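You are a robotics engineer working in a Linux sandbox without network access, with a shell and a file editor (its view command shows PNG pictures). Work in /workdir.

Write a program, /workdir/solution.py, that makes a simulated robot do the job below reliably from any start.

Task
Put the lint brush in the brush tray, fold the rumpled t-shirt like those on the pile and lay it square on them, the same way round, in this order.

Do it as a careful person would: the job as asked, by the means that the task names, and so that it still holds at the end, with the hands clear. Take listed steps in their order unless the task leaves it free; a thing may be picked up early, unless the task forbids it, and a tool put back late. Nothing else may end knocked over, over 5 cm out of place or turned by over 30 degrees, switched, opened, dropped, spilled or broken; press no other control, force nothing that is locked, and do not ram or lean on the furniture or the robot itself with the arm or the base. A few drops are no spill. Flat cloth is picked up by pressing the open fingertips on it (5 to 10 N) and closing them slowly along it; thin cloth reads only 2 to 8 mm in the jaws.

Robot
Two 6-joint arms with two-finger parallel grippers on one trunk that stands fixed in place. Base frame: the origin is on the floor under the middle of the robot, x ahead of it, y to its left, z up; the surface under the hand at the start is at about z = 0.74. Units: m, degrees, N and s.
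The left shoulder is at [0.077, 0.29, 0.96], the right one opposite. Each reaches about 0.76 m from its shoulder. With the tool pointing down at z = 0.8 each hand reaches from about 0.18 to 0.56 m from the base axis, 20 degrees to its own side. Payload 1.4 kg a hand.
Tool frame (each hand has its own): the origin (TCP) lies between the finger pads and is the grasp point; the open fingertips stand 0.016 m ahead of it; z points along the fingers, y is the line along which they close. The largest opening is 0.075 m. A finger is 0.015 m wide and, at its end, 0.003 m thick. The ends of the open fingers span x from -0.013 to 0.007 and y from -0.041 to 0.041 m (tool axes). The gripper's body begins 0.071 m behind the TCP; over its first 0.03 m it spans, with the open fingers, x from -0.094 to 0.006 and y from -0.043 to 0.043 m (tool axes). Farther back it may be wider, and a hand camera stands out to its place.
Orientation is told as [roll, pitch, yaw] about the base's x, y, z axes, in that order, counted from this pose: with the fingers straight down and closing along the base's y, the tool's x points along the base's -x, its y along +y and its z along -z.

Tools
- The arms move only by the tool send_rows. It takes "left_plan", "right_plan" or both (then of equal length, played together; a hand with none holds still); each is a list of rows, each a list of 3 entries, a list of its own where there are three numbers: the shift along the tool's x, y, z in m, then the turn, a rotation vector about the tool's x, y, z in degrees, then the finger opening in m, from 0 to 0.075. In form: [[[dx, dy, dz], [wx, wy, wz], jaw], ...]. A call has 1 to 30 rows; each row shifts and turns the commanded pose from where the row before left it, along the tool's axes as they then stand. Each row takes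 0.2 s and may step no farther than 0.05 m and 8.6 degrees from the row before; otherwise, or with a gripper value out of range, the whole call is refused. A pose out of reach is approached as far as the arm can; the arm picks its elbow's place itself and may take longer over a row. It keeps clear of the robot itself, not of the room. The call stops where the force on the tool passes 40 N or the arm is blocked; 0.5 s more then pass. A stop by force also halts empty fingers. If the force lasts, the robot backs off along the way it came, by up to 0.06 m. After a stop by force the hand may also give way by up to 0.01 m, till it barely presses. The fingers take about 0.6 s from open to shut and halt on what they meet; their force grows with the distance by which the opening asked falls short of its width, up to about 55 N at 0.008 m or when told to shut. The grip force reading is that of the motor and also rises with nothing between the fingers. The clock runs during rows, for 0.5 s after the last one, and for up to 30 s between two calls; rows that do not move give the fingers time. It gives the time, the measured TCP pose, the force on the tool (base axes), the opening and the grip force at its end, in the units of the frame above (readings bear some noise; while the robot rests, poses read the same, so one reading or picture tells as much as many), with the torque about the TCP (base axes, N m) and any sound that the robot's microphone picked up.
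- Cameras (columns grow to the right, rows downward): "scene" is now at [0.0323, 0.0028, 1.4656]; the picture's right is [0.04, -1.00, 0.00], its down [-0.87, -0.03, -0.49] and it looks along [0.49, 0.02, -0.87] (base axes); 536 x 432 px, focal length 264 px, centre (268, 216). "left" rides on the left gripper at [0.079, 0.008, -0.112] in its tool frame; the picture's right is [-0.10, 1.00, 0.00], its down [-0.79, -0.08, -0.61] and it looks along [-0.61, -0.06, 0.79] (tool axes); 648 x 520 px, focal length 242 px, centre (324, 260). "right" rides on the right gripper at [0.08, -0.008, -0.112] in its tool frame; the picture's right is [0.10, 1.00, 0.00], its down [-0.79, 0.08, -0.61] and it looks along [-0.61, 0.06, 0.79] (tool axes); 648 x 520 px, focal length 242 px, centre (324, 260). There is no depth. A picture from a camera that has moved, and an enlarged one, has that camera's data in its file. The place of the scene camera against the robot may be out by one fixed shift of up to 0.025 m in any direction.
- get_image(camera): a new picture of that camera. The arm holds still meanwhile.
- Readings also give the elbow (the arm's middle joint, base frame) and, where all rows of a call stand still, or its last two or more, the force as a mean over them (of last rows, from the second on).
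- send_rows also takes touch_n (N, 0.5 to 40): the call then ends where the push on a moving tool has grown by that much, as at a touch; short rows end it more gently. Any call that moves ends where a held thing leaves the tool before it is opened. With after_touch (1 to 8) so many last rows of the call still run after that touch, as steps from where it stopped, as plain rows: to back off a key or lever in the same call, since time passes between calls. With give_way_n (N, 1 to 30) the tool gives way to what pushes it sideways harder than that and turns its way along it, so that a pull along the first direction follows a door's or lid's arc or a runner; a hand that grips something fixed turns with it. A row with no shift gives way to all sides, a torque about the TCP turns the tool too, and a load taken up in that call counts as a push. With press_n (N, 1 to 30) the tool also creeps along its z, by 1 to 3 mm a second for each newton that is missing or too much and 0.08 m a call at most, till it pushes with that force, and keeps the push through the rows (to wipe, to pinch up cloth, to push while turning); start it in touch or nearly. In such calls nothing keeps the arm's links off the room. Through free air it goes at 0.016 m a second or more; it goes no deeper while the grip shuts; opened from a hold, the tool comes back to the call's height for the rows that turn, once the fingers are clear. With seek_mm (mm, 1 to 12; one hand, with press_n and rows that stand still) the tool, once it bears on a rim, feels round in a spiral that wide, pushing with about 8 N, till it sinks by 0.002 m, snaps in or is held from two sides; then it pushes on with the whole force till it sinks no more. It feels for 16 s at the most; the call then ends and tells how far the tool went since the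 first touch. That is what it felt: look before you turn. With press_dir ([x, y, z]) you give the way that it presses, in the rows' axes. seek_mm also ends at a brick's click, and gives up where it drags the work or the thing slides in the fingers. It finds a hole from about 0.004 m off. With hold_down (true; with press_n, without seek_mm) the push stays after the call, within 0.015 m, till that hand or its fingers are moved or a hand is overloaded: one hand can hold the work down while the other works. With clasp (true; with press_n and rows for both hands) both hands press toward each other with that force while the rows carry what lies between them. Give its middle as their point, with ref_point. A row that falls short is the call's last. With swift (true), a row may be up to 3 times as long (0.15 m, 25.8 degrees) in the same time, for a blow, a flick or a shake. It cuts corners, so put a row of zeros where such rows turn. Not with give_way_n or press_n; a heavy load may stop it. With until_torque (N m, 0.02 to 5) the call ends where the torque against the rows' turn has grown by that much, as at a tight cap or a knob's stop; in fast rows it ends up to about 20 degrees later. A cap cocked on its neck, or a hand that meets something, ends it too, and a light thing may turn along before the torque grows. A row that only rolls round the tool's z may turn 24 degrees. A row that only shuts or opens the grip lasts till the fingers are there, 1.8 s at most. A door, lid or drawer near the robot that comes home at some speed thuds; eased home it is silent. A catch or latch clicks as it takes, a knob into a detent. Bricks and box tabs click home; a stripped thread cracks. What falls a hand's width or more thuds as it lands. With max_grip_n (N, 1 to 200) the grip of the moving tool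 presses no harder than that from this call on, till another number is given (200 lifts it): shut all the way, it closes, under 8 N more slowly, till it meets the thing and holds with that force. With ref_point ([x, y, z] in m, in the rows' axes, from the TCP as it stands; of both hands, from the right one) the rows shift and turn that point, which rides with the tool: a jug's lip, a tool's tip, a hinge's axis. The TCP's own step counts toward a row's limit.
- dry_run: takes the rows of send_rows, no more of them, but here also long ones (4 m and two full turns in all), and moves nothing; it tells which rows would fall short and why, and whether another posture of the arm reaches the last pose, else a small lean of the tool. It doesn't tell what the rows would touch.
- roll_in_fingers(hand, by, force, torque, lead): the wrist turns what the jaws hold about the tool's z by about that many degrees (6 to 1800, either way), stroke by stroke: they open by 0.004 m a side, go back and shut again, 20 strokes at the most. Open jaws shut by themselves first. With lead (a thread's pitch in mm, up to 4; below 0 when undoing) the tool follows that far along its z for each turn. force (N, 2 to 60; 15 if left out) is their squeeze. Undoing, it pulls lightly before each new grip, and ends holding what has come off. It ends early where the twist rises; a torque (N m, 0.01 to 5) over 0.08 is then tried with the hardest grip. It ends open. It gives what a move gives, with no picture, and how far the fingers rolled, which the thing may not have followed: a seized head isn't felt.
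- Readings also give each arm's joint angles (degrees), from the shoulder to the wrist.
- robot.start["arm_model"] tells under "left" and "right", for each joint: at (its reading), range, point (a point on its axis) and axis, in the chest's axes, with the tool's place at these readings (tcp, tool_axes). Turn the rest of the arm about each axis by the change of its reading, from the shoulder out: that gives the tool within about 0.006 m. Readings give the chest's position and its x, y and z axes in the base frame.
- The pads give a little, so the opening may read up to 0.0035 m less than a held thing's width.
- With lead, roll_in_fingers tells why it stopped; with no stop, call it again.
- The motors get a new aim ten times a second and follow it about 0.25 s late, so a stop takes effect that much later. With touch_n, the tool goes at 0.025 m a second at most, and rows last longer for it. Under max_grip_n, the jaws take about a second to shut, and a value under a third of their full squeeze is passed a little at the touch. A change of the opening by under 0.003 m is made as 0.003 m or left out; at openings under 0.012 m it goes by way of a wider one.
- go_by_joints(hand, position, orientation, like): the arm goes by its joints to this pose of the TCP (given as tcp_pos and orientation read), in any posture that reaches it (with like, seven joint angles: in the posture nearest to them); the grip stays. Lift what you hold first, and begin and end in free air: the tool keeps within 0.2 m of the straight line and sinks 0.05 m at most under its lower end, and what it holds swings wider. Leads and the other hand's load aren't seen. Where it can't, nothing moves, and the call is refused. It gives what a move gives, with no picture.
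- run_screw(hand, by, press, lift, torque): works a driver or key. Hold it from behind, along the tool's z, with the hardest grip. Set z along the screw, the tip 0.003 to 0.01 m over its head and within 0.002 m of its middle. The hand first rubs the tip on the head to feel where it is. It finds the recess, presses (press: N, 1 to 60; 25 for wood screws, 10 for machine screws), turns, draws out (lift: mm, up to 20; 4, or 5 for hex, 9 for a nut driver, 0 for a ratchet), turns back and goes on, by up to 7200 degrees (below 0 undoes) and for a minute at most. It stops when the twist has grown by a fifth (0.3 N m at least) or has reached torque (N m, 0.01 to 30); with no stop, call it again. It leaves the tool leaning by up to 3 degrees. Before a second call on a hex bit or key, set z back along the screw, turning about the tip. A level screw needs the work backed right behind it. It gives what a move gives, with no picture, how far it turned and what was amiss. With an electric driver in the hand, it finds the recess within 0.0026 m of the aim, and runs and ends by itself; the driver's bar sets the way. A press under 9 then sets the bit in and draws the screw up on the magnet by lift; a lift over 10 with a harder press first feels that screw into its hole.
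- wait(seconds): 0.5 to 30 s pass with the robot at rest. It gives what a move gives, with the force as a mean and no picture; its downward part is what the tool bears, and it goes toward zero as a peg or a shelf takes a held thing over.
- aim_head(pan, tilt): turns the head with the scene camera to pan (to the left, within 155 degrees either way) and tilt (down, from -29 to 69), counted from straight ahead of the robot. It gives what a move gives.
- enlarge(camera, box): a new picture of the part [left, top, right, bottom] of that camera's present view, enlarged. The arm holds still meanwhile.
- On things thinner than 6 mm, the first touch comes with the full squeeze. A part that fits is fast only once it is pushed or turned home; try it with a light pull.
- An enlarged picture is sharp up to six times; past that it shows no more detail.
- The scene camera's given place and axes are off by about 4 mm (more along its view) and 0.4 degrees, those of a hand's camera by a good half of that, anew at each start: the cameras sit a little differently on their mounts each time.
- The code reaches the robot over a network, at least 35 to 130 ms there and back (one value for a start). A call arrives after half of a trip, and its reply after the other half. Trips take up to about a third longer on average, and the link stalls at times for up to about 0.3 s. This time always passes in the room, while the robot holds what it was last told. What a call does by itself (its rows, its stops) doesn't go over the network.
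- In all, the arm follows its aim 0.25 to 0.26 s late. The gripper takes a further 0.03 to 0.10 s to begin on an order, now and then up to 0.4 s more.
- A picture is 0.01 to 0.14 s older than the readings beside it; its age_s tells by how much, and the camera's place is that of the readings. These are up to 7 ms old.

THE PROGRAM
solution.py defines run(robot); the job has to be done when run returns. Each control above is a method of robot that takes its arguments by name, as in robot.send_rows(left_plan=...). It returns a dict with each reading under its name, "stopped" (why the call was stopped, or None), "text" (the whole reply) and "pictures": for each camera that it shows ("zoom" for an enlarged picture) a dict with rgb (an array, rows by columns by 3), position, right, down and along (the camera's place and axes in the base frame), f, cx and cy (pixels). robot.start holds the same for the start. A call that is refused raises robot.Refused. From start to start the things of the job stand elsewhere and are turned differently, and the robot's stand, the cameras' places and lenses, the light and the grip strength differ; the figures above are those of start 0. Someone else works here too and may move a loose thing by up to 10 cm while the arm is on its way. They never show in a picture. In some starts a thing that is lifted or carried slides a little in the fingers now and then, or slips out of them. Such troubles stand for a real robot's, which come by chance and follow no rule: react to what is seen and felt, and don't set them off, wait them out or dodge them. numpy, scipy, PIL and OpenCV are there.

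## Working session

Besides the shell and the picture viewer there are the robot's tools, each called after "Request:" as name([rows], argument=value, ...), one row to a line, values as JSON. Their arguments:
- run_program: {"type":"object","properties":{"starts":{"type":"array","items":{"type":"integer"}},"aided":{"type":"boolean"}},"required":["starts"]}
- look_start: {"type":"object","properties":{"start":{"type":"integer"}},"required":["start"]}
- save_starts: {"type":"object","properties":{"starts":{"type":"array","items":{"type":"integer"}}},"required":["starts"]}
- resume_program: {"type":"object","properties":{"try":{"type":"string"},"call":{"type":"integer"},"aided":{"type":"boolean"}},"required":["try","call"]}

Start 0 reads:
clock: 0.0
left_tcp_pos: [0.3111, 0.1196, 0.965]
left_orientation: [-0.7, -0.2, -0.1]
left_wrist_force: [-0.7, 0.7, 0.1]
left_moment: [-0.03, 0.04, 0.02]
left_width: 0.075
left_gripper_force: 0.0
left_joint angles: [31.2, 15.8, 0.0, 90.0, 73.8, 89.5, 31.1]
left_elbow: [0.1378, 0.252, 1.2139]
right_tcp_pos: [0.2842, -0.1746, 1.008]
right_orientation: [0.5, 0.1, 0.0]
right_wrist_force: [-0.6, -1.0, -0.7]
right_moment: [0.03, 0.0, -0.02]
right_width: 0.075
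right_gripper_force: 0.1
right_joint angles: [24.7, 5.3, 0.0, 92.7, 81.9, 89.5, 24.8]
right_elbow: [0.0999, -0.2811, 1.2231]
chest position: [-0.0, -0.0, 0.9599]
chest axes: [[1.0, 0.0, 0.0], [0.0, 1.0, 0.0], [0.0, 0.0, 1.0]]
head pan, tilt: [2.0, 60.9]
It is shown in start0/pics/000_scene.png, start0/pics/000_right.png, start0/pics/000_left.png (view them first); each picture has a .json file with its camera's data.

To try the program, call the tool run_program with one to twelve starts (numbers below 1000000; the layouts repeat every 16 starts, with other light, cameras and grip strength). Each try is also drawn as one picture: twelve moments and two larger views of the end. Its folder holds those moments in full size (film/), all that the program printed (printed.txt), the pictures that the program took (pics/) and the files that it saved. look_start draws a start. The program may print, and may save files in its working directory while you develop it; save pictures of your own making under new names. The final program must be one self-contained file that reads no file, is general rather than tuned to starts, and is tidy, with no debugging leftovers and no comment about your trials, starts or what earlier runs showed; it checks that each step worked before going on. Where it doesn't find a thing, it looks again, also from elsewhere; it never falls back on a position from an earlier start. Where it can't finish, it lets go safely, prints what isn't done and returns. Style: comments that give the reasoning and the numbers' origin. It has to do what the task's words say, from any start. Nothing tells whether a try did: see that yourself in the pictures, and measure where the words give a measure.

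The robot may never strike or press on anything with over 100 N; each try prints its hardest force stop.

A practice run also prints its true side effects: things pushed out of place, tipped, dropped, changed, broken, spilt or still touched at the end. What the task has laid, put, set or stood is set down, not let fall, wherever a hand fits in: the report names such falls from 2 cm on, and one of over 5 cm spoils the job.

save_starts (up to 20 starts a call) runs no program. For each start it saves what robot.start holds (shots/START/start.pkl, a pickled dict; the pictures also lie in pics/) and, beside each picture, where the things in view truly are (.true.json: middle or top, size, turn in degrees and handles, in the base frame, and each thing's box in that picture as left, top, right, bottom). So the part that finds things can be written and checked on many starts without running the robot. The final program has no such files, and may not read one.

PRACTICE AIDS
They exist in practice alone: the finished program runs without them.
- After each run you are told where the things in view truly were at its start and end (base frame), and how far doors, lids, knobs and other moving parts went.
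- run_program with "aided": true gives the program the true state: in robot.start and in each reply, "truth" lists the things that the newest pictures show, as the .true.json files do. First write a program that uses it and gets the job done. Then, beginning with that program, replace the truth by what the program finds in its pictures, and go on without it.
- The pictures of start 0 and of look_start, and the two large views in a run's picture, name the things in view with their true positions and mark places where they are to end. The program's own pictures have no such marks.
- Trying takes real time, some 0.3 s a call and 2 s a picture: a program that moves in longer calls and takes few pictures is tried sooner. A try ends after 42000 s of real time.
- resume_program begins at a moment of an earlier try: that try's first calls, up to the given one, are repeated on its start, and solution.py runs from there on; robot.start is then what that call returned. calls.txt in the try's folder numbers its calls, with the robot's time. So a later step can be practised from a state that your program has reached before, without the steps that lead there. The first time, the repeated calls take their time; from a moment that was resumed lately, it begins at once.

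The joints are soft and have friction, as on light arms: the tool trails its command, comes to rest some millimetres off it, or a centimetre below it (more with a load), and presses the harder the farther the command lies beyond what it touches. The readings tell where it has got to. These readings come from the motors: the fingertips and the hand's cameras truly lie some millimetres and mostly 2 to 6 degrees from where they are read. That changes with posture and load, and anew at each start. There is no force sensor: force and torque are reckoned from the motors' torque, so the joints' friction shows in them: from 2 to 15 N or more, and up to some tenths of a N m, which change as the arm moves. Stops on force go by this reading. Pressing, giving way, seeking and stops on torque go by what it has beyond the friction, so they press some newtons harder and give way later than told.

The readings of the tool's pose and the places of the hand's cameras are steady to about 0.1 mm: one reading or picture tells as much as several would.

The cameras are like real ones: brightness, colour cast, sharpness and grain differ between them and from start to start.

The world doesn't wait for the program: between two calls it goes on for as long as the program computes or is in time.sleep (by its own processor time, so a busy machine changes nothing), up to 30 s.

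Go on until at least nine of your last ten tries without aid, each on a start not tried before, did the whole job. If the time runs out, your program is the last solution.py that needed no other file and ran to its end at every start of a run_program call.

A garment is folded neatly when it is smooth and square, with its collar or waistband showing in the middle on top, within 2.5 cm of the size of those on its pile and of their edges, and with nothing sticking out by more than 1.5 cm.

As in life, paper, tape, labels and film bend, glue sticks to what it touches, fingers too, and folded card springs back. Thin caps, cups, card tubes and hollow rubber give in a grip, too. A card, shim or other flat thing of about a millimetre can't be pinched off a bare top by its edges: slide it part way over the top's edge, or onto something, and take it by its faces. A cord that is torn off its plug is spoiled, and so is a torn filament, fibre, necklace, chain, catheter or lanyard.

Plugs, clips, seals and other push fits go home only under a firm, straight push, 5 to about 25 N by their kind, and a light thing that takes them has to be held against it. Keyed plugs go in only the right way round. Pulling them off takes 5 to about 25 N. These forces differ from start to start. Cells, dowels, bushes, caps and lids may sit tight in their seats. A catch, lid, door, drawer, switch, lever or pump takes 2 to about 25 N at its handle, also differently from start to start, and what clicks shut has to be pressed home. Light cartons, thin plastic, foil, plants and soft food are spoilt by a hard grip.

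```bash
cd /workdir; ls -laR . | head -50; cat start0/pics/*.json; nproc; free -g; python3 -V; pip list 2>/dev/null
```

```text
.:
total 16
drwxr-xr-x  4 agent agent 4096 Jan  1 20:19 .
drwxr-xr-x 22 root  root  4096 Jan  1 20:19 ..
drwxr-xr-x  2 agent agent 4096 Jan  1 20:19 pics
drwxr-xr-x  3 agent agent 4096 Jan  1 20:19 start0

./pics:
total 8
drwxr-xr-x 2 agent agent 4096 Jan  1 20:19 .
drwxr-xr-x 4 agent agent 4096 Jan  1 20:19 ..

./start0:
total 12
drwxr-xr-x 3 agent agent 4096 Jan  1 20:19 .
drwxr-xr-x 4 agent agent 4096 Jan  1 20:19 ..
drwxr-xr-x 2 agent agent 4096 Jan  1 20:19 pics

./start0/pics:
total 1208
drwxr-xr-x 2 agent agent   4096 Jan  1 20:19 .
drwxr-xr-x 3 agent agent   4096 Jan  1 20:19 ..
-rw-r--r-- 1 agent agent    198 Jan  1  1970 000_left.json
-rw-r--r-- 1 agent agent 395279 Jan  1  1970 000_left.png
-rw-r--r-- 1 agent agent    198 Jan  1  1970 000_right.json
-rw-r--r-- 1 agent agent 452921 Jan  1  1970 000_right.png
-rw-r--r-- 1 agent agent    198 Jan  1  1970 000_scene.json
-rw-r--r-- 1 agent agent 363285 Jan  1  1970 000_scene.png
{"position": [0.2315, 0.1285, 1.0761], "right": [0.0993, 0.995, -0.0115], "down": [0.7853, -0.0713, 0.615], "along": [0.6112, -0.0701, -0.7884], "f": 241.5, "cx": 324.0, "cy": 260.0, "age_s": 0.031}{"position": [0.2061, -0.1841, 1.1197], "right": [-0.0974, 0.9952, 0.0098], "down": [0.7878, 0.0712, 0.6118], "along": [0.6082, 0.0674, -0.791], "f": 241.5, "cx": 324.0, "cy": 260.0, "age_s": 0.046}{"position": [0.0323, 0.0028, 1.4656], "right": [0.0351, -0.9994, 0.0], "down": [-0.8732, -0.0306, -0.4864], "along": [0.4861, 0.0171, -0.8737], "f": 263.7, "cx": 268.0, "cy": 216.0, "age_s": 0.044}2
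               total        used        free      shared  buff/cache   available
Mem:               3           0           3           0           0           3
Swap:              0           0           0
Python 3.13.15
```

View /workdir/start0/pics/000_scene.png

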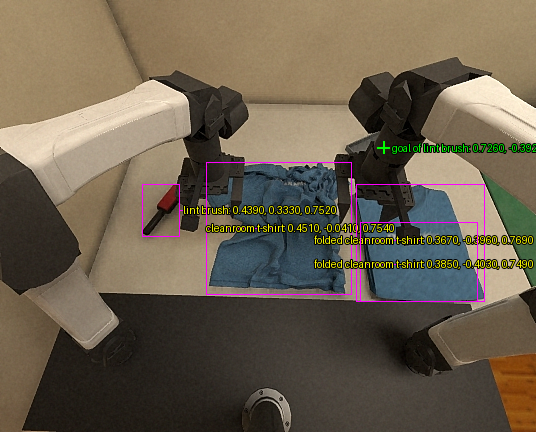

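View /workdir/start0/pics/000_right.png

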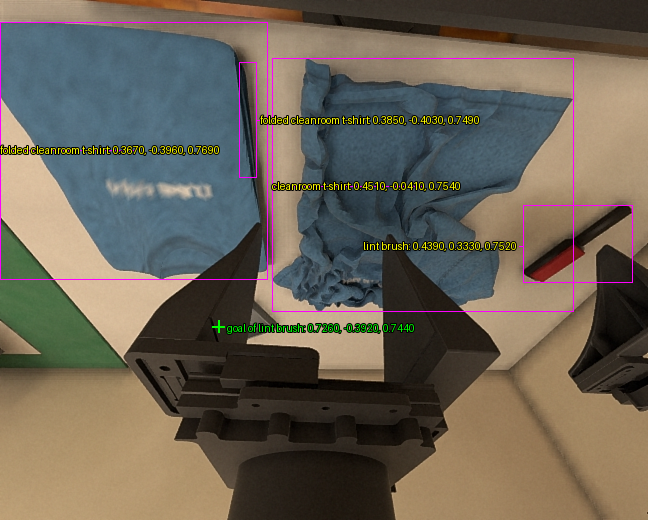

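View /workdir/start0/pics/000_left.png

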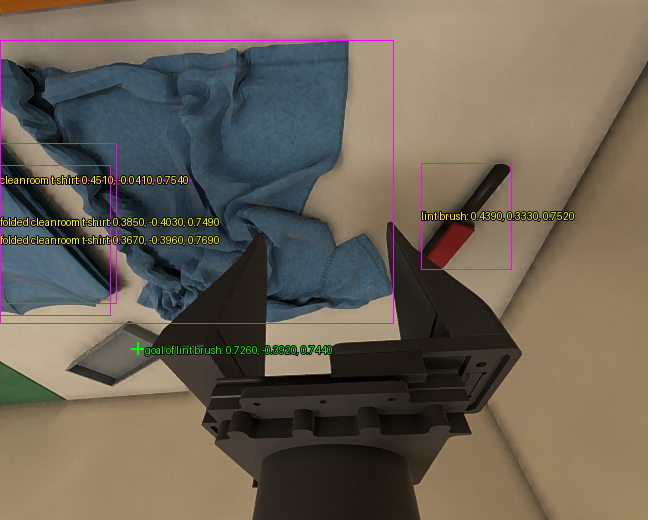

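Request:
save_starts(starts=[0,1,2,3,4,5,6,7,8,9,10,11,12,13,14,15])

```text
shots/0: start.pkl, pics/000_scene.true.json, pics/000_right.true.json, pics/000_left.true.json
shots/1: start.pkl, pics/000_scene.true.json, pics/000_right.true.json, pics/000_left.true.json
shots/2: start.pkl, pics/000_scene.true.json, pics/000_right.true.json, pics/000_left.true.json
shots/3: start.pkl, pics/000_scene.true.json, pics/000_right.true.json, pics/000_left.true.json
shots/4: start.pkl, pics/000_scene.true.json, pics/000_right.true.json, pics/000_left.true.json
shots/5: start.pkl, pics/000_scene.true.json, pics/000_right.true.json, pics/000_left.true.json
shots/6: start.pkl, pics/000_scene.true.json, pics/000_right.true.json, pics/000_left.true.json
shots/7: start.pkl, pics/000_scene.true.json, pics/000_right.true.json, pics/000_left.true.json
shots/8: start.pkl, pics/000_scene.true.json, pics/000_right.true.json, pics/000_left.true.json
shots/9: start.pkl, pics/000_scene.true.json, pics/000_right.true.json, pics/000_left.true.json
shots/10: start.pkl, pics/000_scene.true.json, pics/000_right.true.json, pics/000_left.true.json
shots/11: start.pkl, pics/000_scene.true.json, pics/000_right.true.json, pics/000_left.true.json
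shots/12: start.pkl, pics/000_scene.true.json, pics/000_right.true.json, pics/000_left.true.json
shots/13: start.pkl, pics/000_scene.true.json, pics/000_right.true.json, pics/000_left.true.json
shots/14: start.pkl, pics/000_scene.true.json, pics/000_right.true.json, pics/000_left.true.json
shots/15: start.pkl, pics/000_scene.true.json, pics/000_right.true.json, pics/000_left.true.json
```

```bash
cd /workdir; ls -R shots | head -30; cat shots/0/pics/*scene.true.json; python3 -c "
import pickle
d=pickle.load(open('shots/0/start.pkl','rb'))
for k,v in d.items():
    if k!='pictures': print(k,':',v)
"; python3 -c "import numpy,scipy,cv2,PIL;print(numpy.__version__,scipy.__version__,cv2.__version__,PIL.__version__)"; which gcc g++ cc; python3 -c "help('modules')" 2>/dev/null | head -100
```

```text
shots:
0
1
10
11
12
13
14
15
2
3
4
5
6
7
8
9

shots/0:
pics
start.pkl

shots/0/pics:
000_left.json
000_left.png
000_left.true.json
000_right.json
000_right.png
000_right.true.json
000_scene.json
{"time_s": 0.0, "things": [{"name": "lint brush", "centre": [0.439, 0.333, 0.752], "size": [0.185, 0.048, 0.025], "yaw": -24.0, "tilt": 0, "foot_top_z": [0.74, 0.765], "box": [142, 184, 179, 236]}, {"name": "brush tray", "top": [0.726, -0.392, 0.744], "size": [0.25, 0.1], "yaw": -59.0}, {"name": "cleanroom t-shirt", "centre": [0.451, -0.041, 0.754], "corners": [[0.212, 0.164, 0.742], [0.196, -0.188, 0.774], [0.568, -0.246, 0.744], [0.594, 0.231, 0.747]], "top_z": 0.792, "own_corners": [[0.212, 0.164, 0.742], [0.201, -0.19, 0.764], [0.577, -0.237, 0.743], [0.594, 0.231, 0.747]], "lies_open": 0.44, "neck": [0.597, -0.049, 0.77], "box": [206, 162, 351, 294]}, {"name": "folded cleanroom t-shirt", "centre": [0.367, -0.396, 0.769], "size": [0.286, 0.372, 0.02], "yaw": -89.0, "tilt": 0, "foot_top_z":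 [0.76, 0.779], "box": [356, 184, 484, 301]}, {"name": "folded cleanroom t-shirt", "centre": [0.385, -0.403, 0.749], "size": [0.286, 0.372, 0.02], "yaw": -91.0, "tilt": 0, "foot_top_z": [0.736, 0.762], "box": [360, 222, 477, 301]}]}stopped : None
text : clock: 0.0
left_tcp_pos: [0.3111, 0.1196, 0.965]
left_orientation: [-0.7, -0.2, -0.1]
left_wrist_force: [-0.7, 0.7, 0.1]
left_moment: [-0.03, 0.04, 0.02]
left_width: 0.075
left_gripper_force: 0.0
left_joint angles: [31.2, 15.8, 0.0, 90.0, 73.8, 89.5, 31.1]
left_elbow: [0.1378, 0.252, 1.2139]
right_tcp_pos: [0.2842, -0.1746, 1.008]
right_orientation: [0.5, 0.1, 0.0]
right_wrist_force: [-0.6, -1.0, -0.7]
right_moment: [0.03, 0.0, -0.02]
right_width: 0.075
right_gripper_force: 0.1
right_joint angles: [24.7, 5.3, 0.0, 92.7, 81.9, 89.5, 24.8]
right_elbow: [0.0999, -0.2811, 1.2231]
chest position: [-0.0, -0.0, 0.9599]
chest axes: [[1.0, 0.0, 0.0], [0.0, 1.0, 0.0], [0.0, 0.0, 1.0]]
head pan, tilt: [2.0, 60.9]
clock : 0.0
left_tcp_pos : [0.3111, 0.1196, 0.965]
left_orientation : [-0.7, -0.2, -0.1]
left_wrist_force : [-0.7, 0.7, 0.1]
left_moment : [-0.03, 0.04, 0.02]
left_width : 0.075
left_gripper_force : 0.0
left_joint angles : [31.2, 15.8, 0.0, 90.0, 73.8, 89.5, 31.1]
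left_elbow : [0.1378, 0.252, 1.2139]
right_tcp_pos : [0.2842, -0.1746, 1.008]
right_orientation : [0.5, 0.1, 0.0]
right_wrist_force : [-0.6, -1.0, -0.7]
right_moment : [0.03, 0.0, -0.02]
right_width : 0.075
right_gripper_force : 0.1
right_joint angles : [24.7, 5.3, 0.0, 92.7, 81.9, 89.5, 24.8]
right_elbow : [0.0999, -0.2811, 1.2231]
chest position : [-0.0, -0.0, 0.9599]
chest axes : [[1.0, 0.0, 0.0], [0.0, 1.0, 0.0], [0.0, 0.0, 1.0]]
head pan, tilt : [2.0, 60.9]
arm_model : {'left': {'at': [31.18, 15.77, 0.0, 89.96, 73.75, 89.48, 31.07], 'range': [[-148.0, 173.0], [-88.0, 118.0], [0.0, 0.0], [2.0, 175.0], [-88.0, 88.0], [2.0, 178.0], [-118.0, 118.0]], 'point': [[0.06, 0.3, -0.0409], [0.0771, 0.2896, 0.0], [0.0771, 0.2896, 0.0], [0.1385, 0.2525, 0.2541], [0.3542, 0.122, 0.2454], [0.3885, 0.1012, 0.1717], [0.3549, 0.1212, 0.1361]], 'axis': [[0.0, 0.0, -1.0], [0.5177, 0.8556, 0.0], [0.0, 0.0, 0.0], [0.5177, 0.8556, 0.0], [0.5177, 0.8556, 0.0], [0.8555, -0.5177, 0.009], [-0.003, 0.0123, 0.9999]], 'slides': [False, False, False, False, False, False, False], 'tcp': [0.3112, 0.1197, 0.005], 'tool_axes': [[-1.0, 0.002, -0.003], [0.002, 0.9999, -0.0123], [0.003, -0.0123, -0.9999]]}, 'right': {'at': [24.75, 5.3, 0.0, 92.66, 81.87, 89.49, 24.76], 'range': [[-148.0, 173.0], [-88.0, 118.0], [0.0, 0.0], [2.0, 175.0], [-88.0, 88.0], [2.0, 178.0], [-118.0, 118.0]], 'point': [[0.06, -0.3, -0.0409], [0.0782, -0.2916, 0.0], [0.0782, -0.2916, 0.0], [0.1003, -0.2814, 0.2629], [0.3282, -0.1763, 0.2883], [0.3643, -0.1597, 0.2144], [0.3284, -0.1759, 0.179]], 'axis': [[0.0, 0.0, 1.0], [-0.4186, 0.9082, 0.0], [0.0, 0.0, 0.0], [-0.4186, 0.9082, 0.0], [-0.4186, 0.9082, 0.0], [-0.9082, -0.4186, -0.0029], [-0.0012, 0.0094, -1.0]], 'slides': [False, False, False, False, False, False, False], 'tcp': [0.2842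, -0.1747, 0.0481], 'tool_axes': [[-1.0, 0.0001, 0.0012], [0.0001, 1.0, 0.0094], [-0.0012, 0.0094, -1.0]]}}
2.3.5 1.16.1 4.12.0 12.3.0

Please wait a moment while I gather a list of all available modules...

OpenGL              _stat               fcntl               readline
PIL                 _statistics         filecmp             reprlib
__future__          _string             fileinput           resource
__hello__           _strptime           fnmatch             rlcompleter
__phello__          _struct             fractions           robot_link
_abc                _suggestions        fsspec              runpy
_aix_support        _symtable           ftplib              sched
_android_support    _sysconfig          functools           scipy
_apple_support      _sysconfigdata__linux_x86_64-linux-gnu gc                  secrets
_ast                _testbuffer         genericpath         select
_asyncio            _testcapi           getopt              selectors
_bisect             _testclinic         getpass             shelve
_blake2             _testclinic_limited gettext             shlex
_bz2                _testexternalinspection glfw                shutil
_codecs             _testimportmultiple glob                signal
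_codecs_cn          _testinternalcapi   graphlib            site
_codecs_hk          _testlimitedcapi    grp                 smtplib
_codecs_iso2022     _testmultiphase     gzip                socket
_codecs_jp          _testsinglephase    hashlib             socketserver
_codecs_kr          _thread             heapq               sqlite3
_codecs_tw          _threading_local    hmac                sre_compile
_collections        _tokenize           html                sre_constants
_collections_abc    _tracemalloc        http                sre_parse
_colorize           _typing             idlelib             ssl
_compat_pickle      _uuid               imaplib             stat
_compression        _warnings           importlib           statistics
_contextvars        _weakref            importlib_resources string
_csv                _weakrefset         inspect             stringprep
_ctypes             _xxtestfuzz         io                  struct
_ctypes_test        _zoneinfo           ipaddress           subprocess
_curses             abc                 itertools           symtable
_curses_panel       absl                json                sys
_datetime           antigravity         keyword             sysconfig
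_dbm                argparse            linecache           syslog
_decimal            array               locale              tabnanny
_elementtree        ast                 logging             tarfile
_functools          asyncio             lzma                tempfile
_gdbm               atexit              mailbox             termios
_hashlib            base64              marshal             test
_heapq              bdb                 math                textwrap
_imp                binascii            mimetypes           this
_interpchannels     bisect              mmap                threading
_interpqueues       builtins            modulefinder        time
_interpreters       bz2                 mujoco              timeit
_io                 cProfile            multiprocessing     tkinter
_ios_support        calendar            netrc               token
_json               cmath               ntpath              tokenize
_locale             cmd                 nturl2path          tomllib
_lsprof             code                numbers             trace
_lzma               codecs              numpy               traceback
_markupbase         codeop              opcode              tracemalloc
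_md5                collections         operator            tty
_multibytecodec     colorsys            optparse            turtle
_multiprocessing    compileall          os                  turtledemo
_opcode             concurrent          pathlib             types
_opcode_metadata    configparser        pdb                 typing
_operator           contextlib          pickle              typing_extensions
_osx_support        contextvars         pickletools         unicodedata
_pickle             copy                pkgutil             unittest
_posixshmem         copyreg             platform            urllib
_posixsubprocess    csv                 plistlib            uuid
_py_abc             ctypes              poplib              venv
_pydatetime         curses              posix               warnings
_pydecimal          cv2                 posixpath           wave
_pyio               dataclasses         pprint              weakref
_pylong             datetime            profile             webbrowser
_pyrepl             dbm                 pstats              wsgiref
_queue              decimal             pty                 xml
_random             difflib             pwd                 xmlrpc
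_sha1               dis                 py_compile          xxlimited
_sha2               doctest             pyclbr              xxlimited_35
_sha3               email               pydoc               xxsubtype
_signal             encodings           pydoc_data          zipapp
_sitebuiltins       ensurepip           pyexpat             zipfile
_socket             enum                queue               zipimport
_sqlite3            errno               quopri              zipp
_sre                etils               random              zlib
_ssl                faulthandler        re                  zoneinfo

Enter any module name to get more help.  Or, type "modules spam" to search
for modules whose name or summary contain the string "spam".
which: no gcc in (/usr/local/sbin:/usr/local/bin:/usr/sbin:/usr/bin:/sbin:/bin)
which: no g++ in (/usr/local/sbin:/usr/local/bin:/usr/sbin:/usr/bin:/sbin:/bin)
which: no cc in (/usr/local/sbin:/usr/local/bin:/usr/sbin:/usr/bin:/sbin:/bin)
```

```bash
cd /workdir; mkdir -p dev view; cat > dev/mont.py <<'E'
import sys,cv2,numpy as np
def mont(files,out,cols=4,scale=1.0,labels=None):
    ims=[]
    for i,f in enumerate(files):
        im=cv2.imread(f) if isinstance(f,str) else f.copy()
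        if scale!=1: im=cv2.resize(im,None,fx=scale,fy=scale,interpolation=cv2.INTER_AREA if scale<1 else cv2.INTER_CUBIC)
        lab=labels[i] if labels else (f[-28:] if isinstance(f,str) else str(i))
        cv2.putText(im,str(lab),(3,14),0,0.45,(0,0,0),3);cv2.putText(im,str(lab),(3,14),0,0.45,(0,255,255),1)
        ims.append(im)
    h=max(i.shape[0] for i in ims);w=max(i.shape[1] for i in ims)
    rows=(len(ims)+cols-1)//cols
    M=np.zeros((rows*h,cols*w,3),np.uint8)
    for k,im in enumerate(ims):
        M[k//cols*h:k//cols*h+im.shape[0],k%cols*w:k%cols*w+im.shape[1]]=im
    cv2.imwrite(out,M)
if __name__=='__main__':
    mont(sys.argv[4:],sys.argv[1],int(sys.argv[2]),float(sys.argv[3]))
E
python3 dev/mont.py view/a.png 3 1 shots/{0..8}/pics/000_scene.png; python3 dev/mont.py view/b.png 3 1 shots/{9..15}/pics/000_scene.png
python3 - <<'E'
import json,pickle
for s in range(16):
    print('---',s)
    d=pickle.load(open(f'shots/{s}/start.pkl','rb'))
    print(d['left_tcp_pos'],d['right_tcp_pos'],d['head pan, tilt'],d['chest position'],d['pictures']['scene']['f'],d['pictures']['left']['f'])
    seen=[]
    for c in ['scene','left','right']:
        for t in json.load(open(f'shots/{s}/pics/000_{c}.true.json'))['things']:
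            t.pop('box',None)
            if t not in seen: seen.append(t); print(' ',json.dumps(t).replace('"',''))
E
```

```text
--- 0
[0.3111, 0.1196, 0.965] [0.2842, -0.1746, 1.008] [2.0, 60.9] [-0.0, -0.0, 0.9599] 263.7 241.5
  {name: lint brush, centre: [0.439, 0.333, 0.752], size: [0.185, 0.048, 0.025], yaw: -24.0, tilt: 0, foot_top_z: [0.74, 0.765]}
  {name: brush tray, top: [0.726, -0.392, 0.744], size: [0.25, 0.1], yaw: -59.0}
  {name: cleanroom t-shirt, centre: [0.451, -0.041, 0.754], corners: [[0.212, 0.164, 0.742], [0.196, -0.188, 0.774], [0.568, -0.246, 0.744], [0.594, 0.231, 0.747]], top_z: 0.792, own_corners: [[0.212, 0.164, 0.742], [0.201, -0.19, 0.764], [0.577, -0.237, 0.743], [0.594, 0.231, 0.747]], lies_open: 0.44, neck: [0.597, -0.049, 0.77]}
  {name: folded cleanroom t-shirt, centre: [0.367, -0.396, 0.769], size: [0.286, 0.372, 0.02], yaw: -89.0, tilt: 0, foot_top_z: [0.76, 0.779]}
  {name: folded cleanroom t-shirt, centre: [0.385, -0.403, 0.749], size: [0.286, 0.372, 0.02], yaw: -91.0, tilt: 0, foot_top_z: [0.736, 0.762]}
--- 1
[0.2618, 0.0778, 1.0075] [0.2567, -0.0968, 1.0225] [6.0, 62.6] [0.0001, 0.0001, 0.96] 277.4 241.5
  {name: lint brush, centre: [0.401, 0.337, 0.752], size: [0.185, 0.048, 0.025], yaw: -8.0, tilt: 0, foot_top_z: [0.74, 0.765]}
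  {name: brush tray, top: [0.686, -0.323, 0.744], size: [0.25, 0.1], yaw: -90.0}
  {name: cleanroom t-shirt, centre: [0.451, -0.041, 0.754], corners: [[0.212, 0.164, 0.742], [0.196, -0.188, 0.774], [0.568, -0.246, 0.744], [0.594, 0.231, 0.747]], top_z: 0.792, own_corners: [[0.212, 0.164, 0.742], [0.201, -0.19, 0.764], [0.577, -0.237, 0.743], [0.594, 0.231, 0.747]], lies_open: 0.44, neck: [0.597, -0.049, 0.77]}
  {name: folded cleanroom t-shirt, centre: [0.367, -0.396, 0.769], size: [0.286, 0.372, 0.02], yaw: -89.0, tilt: 0, foot_top_z: [0.76, 0.779]}
  {name: folded cleanroom t-shirt, centre: [0.385, -0.403, 0.749], size: [0.286, 0.372, 0.02], yaw: -91.0, tilt: 0, foot_top_z: [0.736, 0.762]}
--- 2
[0.3158, 0.107, 0.9919] [0.3347, -0.2084, 0.9869] [6.7, 62.2] [-0.0001, -0.0001, 0.9598] 239.5 241.5
  {name: lint brush, centre: [0.332, 0.304, 0.752], size: [0.185, 0.048, 0.025], yaw: -35.0, tilt: 0, foot_top_z: [0.74, 0.765]}
  {name: brush tray, top: [0.738, -0.373, 0.744], size: [0.25, 0.1], yaw: -80.0}
  {name: cleanroom t-shirt, centre: [0.451, -0.041, 0.754], corners: [[0.212, 0.164, 0.742], [0.196, -0.188, 0.774], [0.568, -0.246, 0.744], [0.594, 0.231, 0.747]], top_z: 0.792, own_corners: [[0.212, 0.164, 0.742], [0.201, -0.19, 0.764], [0.577, -0.237, 0.743], [0.594, 0.231, 0.747]], lies_open: 0.44, neck: [0.597, -0.049, 0.77]}
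  {name: folded cleanroom t-shirt, centre: [0.367, -0.396, 0.769], size: [0.286, 0.372, 0.02], yaw: -89.0, tilt: 0, foot_top_z: [0.76, 0.779]}
  {name: folded cleanroom t-shirt, centre: [0.385, -0.403, 0.749], size: [0.286, 0.372, 0.02], yaw: -91.0, tilt: 0, foot_top_z: [0.736, 0.762]}
--- 3
[0.2652, 0.0613, 0.9655] [0.3368, -0.205, 0.9872] [5.5, 63.3] [0.0001, 0.0001, 0.9599] 208.7 241.5
  {name: lint brush, centre: [0.41, 0.292, 0.752], size: [0.185, 0.048, 0.025], yaw: 5.0, tilt: 0, foot_top_z: [0.74, 0.765]}
  {name: cleanroom t-shirt, centre: [0.451, -0.041, 0.754], corners: [[0.212, 0.164, 0.742], [0.196, -0.188, 0.774], [0.568, -0.246, 0.744], [0.594, 0.231, 0.747]], top_z: 0.792, own_corners: [[0.212, 0.164, 0.742], [0.201, -0.19, 0.764], [0.577, -0.237, 0.743], [0.594, 0.231, 0.747]], lies_open: 0.44, neck: [0.597, -0.049, 0.77]}
  {name: folded cleanroom t-shirt, centre: [0.367, -0.396, 0.769], size: [0.286, 0.372, 0.02], yaw: -89.0, tilt: 0, foot_top_z: [0.76, 0.779]}
  {name: folded cleanroom t-shirt, centre: [0.385, -0.403, 0.749], size: [0.286, 0.372, 0.02], yaw: -91.0, tilt: 0, foot_top_z: [0.736, 0.762]}
--- 4
[0.263, 0.0786, 1.0207] [0.3051, -0.1334, 0.9644] [2.9, 61.2] [0.0, 0.0, 0.9601] 227.1 241.5
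  {name: lint brush, centre: [0.328, 0.245, 0.752], size: [0.185, 0.048, 0.025], yaw: -20.0, tilt: 0, foot_top_z: [0.74, 0.765]}
  {name: cleanroom t-shirt, centre: [0.451, -0.041, 0.754], corners: [[0.212, 0.164, 0.742], [0.196, -0.188, 0.774], [0.568, -0.246, 0.744], [0.594, 0.231, 0.747]], top_z: 0.792, own_corners: [[0.212, 0.164, 0.742], [0.201, -0.19, 0.764], [0.577, -0.237, 0.743], [0.594, 0.231, 0.747]], lies_open: 0.44, neck: [0.597, -0.049, 0.77]}
  {name: folded cleanroom t-shirt, centre: [0.367, -0.396, 0.769], size: [0.286, 0.372, 0.02], yaw: -89.0, tilt: 0, foot_top_z: [0.76, 0.779]}
  {name: folded cleanroom t-shirt, centre: [0.385, -0.403, 0.749], size: [0.286, 0.372, 0.02], yaw: -91.0, tilt: 0, foot_top_z: [0.736, 0.762]}
--- 5
[0.2576, 0.0863, 1.0238] [0.3057, -0.132, 0.9643] [6.6, 62.2] [-0.0001, -0.0001, 0.9601] 251.8 241.5
  {name: lint brush, centre: [0.399, 0.276, 0.752], size: [0.185, 0.048, 0.025], yaw: 18.0, tilt: 0, foot_top_z: [0.74, 0.765]}
  {name: cleanroom t-shirt, centre: [0.451, -0.041, 0.754], corners: [[0.212, 0.164, 0.742], [0.196, -0.188, 0.774], [0.568, -0.246, 0.744], [0.594, 0.231, 0.747]], top_z: 0.792, own_corners: [[0.212, 0.164, 0.742], [0.201, -0.19, 0.764], [0.577, -0.237, 0.743], [0.594, 0.231, 0.747]], lies_open: 0.44, neck: [0.597, -0.049, 0.77]}
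  {name: folded cleanroom t-shirt, centre: [0.367, -0.396, 0.769], size: [0.286, 0.372, 0.02], yaw: -89.0, tilt: 0, foot_top_z: [0.76, 0.779]}
  {name: folded cleanroom t-shirt, centre: [0.385, -0.403, 0.749], size: [0.286, 0.372, 0.02], yaw: -91.0, tilt: 0, foot_top_z: [0.736, 0.762]}
--- 6
[0.3191, 0.0946, 0.9654] [0.3136, -0.1278, 0.9687] [4.6, 62.0] [0.0, -0.0, 0.96] 209.0 241.5
  {name: lint brush, centre: [0.502, 0.333, 0.752], size: [0.185, 0.048, 0.025], yaw: 4.0, tilt: 0, foot_top_z: [0.74, 0.765]}
  {name: brush tray, top: [0.71, -0.353, 0.744], size: [0.25, 0.1], yaw: -71.0}
  {name: cleanroom t-shirt, centre: [0.451, -0.041, 0.754], corners: [[0.212, 0.164, 0.742], [0.196, -0.188, 0.774], [0.568, -0.246, 0.744], [0.594, 0.231, 0.747]], top_z: 0.792, own_corners: [[0.212, 0.164, 0.742], [0.201, -0.19, 0.764], [0.577, -0.237, 0.743], [0.594, 0.231, 0.747]], lies_open: 0.44, neck: [0.597, -0.049, 0.77]}
  {name: folded cleanroom t-shirt, centre: [0.366, -0.396, 0.769], size: [0.286, 0.372, 0.02], yaw: -89.0, tilt: 0, foot_top_z: [0.76, 0.779]}
  {name: folded cleanroom t-shirt, centre: [0.384, -0.403, 0.749], size: [0.286, 0.372, 0.02], yaw: -92.0, tilt: 0, foot_top_z: [0.736, 0.762]}
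--- 7
[0.3029, 0.1375, 0.9647] [0.3349, -0.2073, 0.9638] [1.7, 61.4] [-0.0001, 0.0, 0.9601] 256.2 241.5
  {name: lint brush, centre: [0.441, 0.303, 0.752], size: [0.185, 0.048, 0.025], yaw: -21.0, tilt: 0, foot_top_z: [0.74, 0.765]}
  {name: brush tray, top: [0.677, -0.358, 0.744], size: [0.25, 0.1], yaw: -80.0}
  {name: cleanroom t-shirt, centre: [0.451, -0.041, 0.754], corners: [[0.212, 0.164, 0.742], [0.196, -0.188, 0.774], [0.568, -0.246, 0.744], [0.594, 0.231, 0.747]], top_z: 0.792, own_corners: [[0.212, 0.164, 0.742], [0.201, -0.19, 0.764], [0.577, -0.237, 0.743], [0.594, 0.231, 0.747]], lies_open: 0.44, neck: [0.597, -0.049, 0.77]}
  {name: folded cleanroom t-shirt, centre: [0.367, -0.396, 0.769], size: [0.286, 0.372, 0.02], yaw: -89.0, tilt: 0, foot_top_z: [0.76, 0.779]}
  {name: folded cleanroom t-shirt, centre: [0.385, -0.403, 0.749], size: [0.286, 0.372, 0.02], yaw: -91.0, tilt: 0, foot_top_z: [0.736, 0.762]}
  {name: brush tray, centre: [0.677, -0.358, 0.752], size: [0.26, 0.11, 0.024], yaw: -80.0, tilt: 0, foot_top_z: [0.74, 0.764]}
--- 8
[0.3045, 0.1421, 0.9651] [0.3503, -0.1803, 0.9639] [-2.3, 59.9] [0.0002, -0.0001, 0.9602] 263.6 241.5
  {name: lint brush, centre: [0.351, 0.264, 0.752], size: [0.185, 0.048, 0.025], yaw: -6.0, tilt: 0, foot_top_z: [0.74, 0.765]}
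  {name: brush tray, top: [0.753, -0.282, 0.744], size: [0.25, 0.1], yaw: -85.0}
  {name: cleanroom t-shirt, centre: [0.451, -0.041, 0.754], corners: [[0.212, 0.164, 0.742], [0.196, -0.188, 0.774], [0.568, -0.246, 0.744], [0.594, 0.231, 0.747]], top_z: 0.792, own_corners: [[0.212, 0.164, 0.742], [0.201, -0.19, 0.764], [0.577, -0.237, 0.743], [0.594, 0.231, 0.747]], lies_open: 0.44, neck: [0.597, -0.049, 0.77]}
  {name: folded cleanroom t-shirt, centre: [0.367, -0.396, 0.769], size: [0.286, 0.372, 0.02], yaw: -89.0, tilt: 0, foot_top_z: [0.76, 0.779]}
  {name: folded cleanroom t-shirt, centre: [0.385, -0.403, 0.749], size: [0.286, 0.372, 0.02], yaw: -91.0, tilt: 0, foot_top_z: [0.736, 0.762]}
--- 9
[0.3207, 0.089, 0.9652] [0.2892, -0.166, 0.9877] [2.1, 60.4] [-0.0, -0.0001, 0.9601] 222.7 241.5
  {name: lint brush, centre: [0.404, 0.315, 0.752], size: [0.185, 0.048, 0.025], yaw: -45.0, tilt: 0, foot_top_z: [0.74, 0.765]}
  {name: brush tray, top: [0.696, -0.401, 0.744], size: [0.25, 0.1], yaw: -85.0}
  {name: cleanroom t-shirt, centre: [0.451, -0.041, 0.754], corners: [[0.212, 0.164, 0.742], [0.196, -0.188, 0.774], [0.568, -0.246, 0.744], [0.594, 0.231, 0.747]], top_z: 0.792, own_corners: [[0.212, 0.164, 0.742], [0.201, -0.19, 0.764], [0.577, -0.237, 0.743], [0.594, 0.231, 0.747]], lies_open: 0.44, neck: [0.597, -0.049, 0.77]}
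  {name: folded cleanroom t-shirt, centre: [0.367, -0.396, 0.769], size: [0.286, 0.372, 0.02], yaw: -89.0, tilt: 0, foot_top_z: [0.76, 0.779]}
  {name: folded cleanroom t-shirt, centre: [0.385, -0.403, 0.749], size: [0.286, 0.372, 0.02], yaw: -91.0, tilt: 0, foot_top_z: [0.736, 0.762]}
--- 10
[0.3165, 0.0927, 0.9642] [0.3053, -0.1337, 0.9642] [-4.3, 60.7] [-0.0001, -0.0001, 0.9599] 225.7 241.5
  {name: lint brush, centre: [0.452, 0.317, 0.752], size: [0.185, 0.048, 0.025], yaw: 6.0, tilt: 0, foot_top_z: [0.74, 0.765]}
  {name: brush tray, top: [0.73, -0.36, 0.744], size: [0.25, 0.1], yaw: -95.0}
  {name: cleanroom t-shirt, centre: [0.451, -0.041, 0.754], corners: [[0.212, 0.164, 0.742], [0.196, -0.188, 0.774], [0.568, -0.246, 0.744], [0.594, 0.231, 0.747]], top_z: 0.792, own_corners: [[0.212, 0.164, 0.742], [0.201, -0.19, 0.764], [0.577, -0.237, 0.743], [0.594, 0.231, 0.747]], lies_open: 0.44, neck: [0.597, -0.049, 0.77]}
  {name: folded cleanroom t-shirt, centre: [0.367, -0.396, 0.769], size: [0.286, 0.372, 0.02], yaw: -89.0, tilt: 0, foot_top_z: [0.76, 0.779]}
  {name: folded cleanroom t-shirt, centre: [0.385, -0.403, 0.749], size: [0.286, 0.372, 0.02], yaw: -91.0, tilt: 0, foot_top_z: [0.736, 0.762]}
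--- 11
[0.2623, 0.0723, 0.9652] [0.3098, -0.1222, 0.9643] [4.6, 63.3] [-0.0001, -0.0, 0.9601] 235.4 241.5
  {name: lint brush, centre: [0.47, 0.322, 0.752], size: [0.185, 0.048, 0.025], yaw: 12.0, tilt: 0, foot_top_z: [0.74, 0.765]}
  {name: cleanroom t-shirt, centre: [0.451, -0.041, 0.754], corners: [[0.212, 0.164, 0.742], [0.196, -0.188, 0.774], [0.568, -0.246, 0.744], [0.594, 0.231, 0.747]], top_z: 0.792, own_corners: [[0.212, 0.164, 0.742], [0.201, -0.19, 0.764], [0.577, -0.237, 0.743], [0.594, 0.231, 0.747]], lies_open: 0.44, neck: [0.597, -0.049, 0.77]}
  {name: folded cleanroom t-shirt, centre: [0.367, -0.396, 0.769], size: [0.286, 0.372, 0.02], yaw: -89.0, tilt: 0, foot_top_z: [0.76, 0.779]}
  {name: folded cleanroom t-shirt, centre: [0.385, -0.403, 0.749], size: [0.286, 0.372, 0.02], yaw: -91.0, tilt: 0, foot_top_z: [0.736, 0.762]}
--- 12
[0.2604, 0.0806, 0.9984] [0.3096, -0.127, 0.9643] [1.0, 61.2] [0.0, -0.0, 0.9601] 233.4 241.5
  {name: lint brush, centre: [0.38, 0.317, 0.752], size: [0.185, 0.048, 0.025], yaw: -44.0, tilt: 0, foot_top_z: [0.74, 0.765]}
  {name: brush tray, top: [0.699, -0.361, 0.744], size: [0.25, 0.1], yaw: -61.0}
  {name: cleanroom t-shirt, centre: [0.451, -0.041, 0.754], corners: [[0.212, 0.164, 0.742], [0.196, -0.188, 0.774], [0.568, -0.246, 0.744], [0.594, 0.231, 0.747]], top_z: 0.792, own_corners: [[0.212, 0.164, 0.742], [0.201, -0.19, 0.764], [0.577, -0.237, 0.743], [0.594, 0.231, 0.747]], lies_open: 0.44, neck: [0.597, -0.049, 0.77]}
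  {name: folded cleanroom t-shirt, centre: [0.367, -0.396, 0.769], size: [0.286, 0.372, 0.02], yaw: -89.0, tilt: 0, foot_top_z: [0.76, 0.779]}
  {name: folded cleanroom t-shirt, centre: [0.385, -0.403, 0.749], size: [0.286, 0.372, 0.02], yaw: -91.0, tilt: 0, foot_top_z: [0.736, 0.762]}
--- 13
[0.2518, 0.1112, 1.0239] [0.346, -0.1907, 0.9645] [6.4, 62.7] [0.0001, -0.0001, 0.9602] 221.7 241.5
  {name: lint brush, centre: [0.43, 0.331, 0.752], size: [0.185, 0.048, 0.025], yaw: 23.0, tilt: 0, foot_top_z: [0.74, 0.765]}
  {name: brush tray, top: [0.697, -0.382, 0.744], size: [0.25, 0.1], yaw: -69.0}
  {name: cleanroom t-shirt, centre: [0.451, -0.041, 0.754], corners: [[0.212, 0.164, 0.742], [0.196, -0.188, 0.774], [0.568, -0.246, 0.744], [0.594, 0.231, 0.747]], top_z: 0.792, own_corners: [[0.212, 0.164, 0.742], [0.201, -0.19, 0.764], [0.577, -0.237, 0.743], [0.594, 0.231, 0.747]], lies_open: 0.44, neck: [0.597, -0.049, 0.77]}
  {name: folded cleanroom t-shirt, centre: [0.367, -0.396, 0.769], size: [0.286, 0.372, 0.02], yaw: -89.0, tilt: 0, foot_top_z: [0.76, 0.779]}
  {name: folded cleanroom t-shirt, centre: [0.385, -0.403, 0.749], size: [0.286, 0.372, 0.02], yaw: -91.0, tilt: 0, foot_top_z: [0.736, 0.762]}
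--- 14
[0.3112, 0.1097, 0.9651] [0.3036, -0.1366, 0.9645] [7.0, 63.2] [-0.0, 0.0, 0.9603] 213.7 241.5
  {name: lint brush, centre: [0.354, 0.29, 0.752], size: [0.185, 0.048, 0.025], yaw: 6.0, tilt: 0, foot_top_z: [0.74, 0.765]}
  {name: cleanroom t-shirt, centre: [0.451, -0.041, 0.754], corners: [[0.212, 0.164, 0.742], [0.196, -0.188, 0.774], [0.568, -0.246, 0.744], [0.594, 0.231, 0.747]], top_z: 0.792, own_corners: [[0.212, 0.164, 0.742], [0.201, -0.19, 0.764], [0.577, -0.237, 0.743], [0.594, 0.231, 0.747]], lies_open: 0.44, neck: [0.597, -0.049, 0.77]}
  {name: folded cleanroom t-shirt, centre: [0.367, -0.396, 0.769], size: [0.286, 0.372, 0.02], yaw: -89.0, tilt: 0, foot_top_z: [0.76, 0.779]}
  {name: folded cleanroom t-shirt, centre: [0.385, -0.403, 0.749], size: [0.286, 0.372, 0.02], yaw: -91.0, tilt: 0, foot_top_z: [0.736, 0.762]}
--- 15
[0.2608, 0.0775, 0.9896] [0.3005, -0.1424, 0.9882] [5.7, 62.4] [-0.0001, 0.0, 0.9601] 246.4 241.5
  {name: lint brush, centre: [0.346, 0.245, 0.752], size: [0.185, 0.048, 0.025], yaw: -34.0, tilt: 0, foot_top_z: [0.74, 0.765]}
  {name: cleanroom t-shirt, centre: [0.451, -0.041, 0.754], corners: [[0.212, 0.164, 0.742], [0.196, -0.188, 0.774], [0.568, -0.246, 0.744], [0.594, 0.231, 0.747]], top_z: 0.792, own_corners: [[0.212, 0.164, 0.742], [0.201, -0.19, 0.764], [0.577, -0.237, 0.743], [0.594, 0.231, 0.747]], lies_open: 0.44, neck: [0.597, -0.049, 0.77]}
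  {name: folded cleanroom t-shirt, centre: [0.367, -0.396, 0.769], size: [0.286, 0.372, 0.02], yaw: -89.0, tilt: 0, foot_top_z: [0.76, 0.779]}
  {name: folded cleanroom t-shirt, centre: [0.385, -0.403, 0.749], size: [0.286, 0.372, 0.02], yaw: -91.0, tilt: 0, foot_top_z: [0.736, 0.762]}
```

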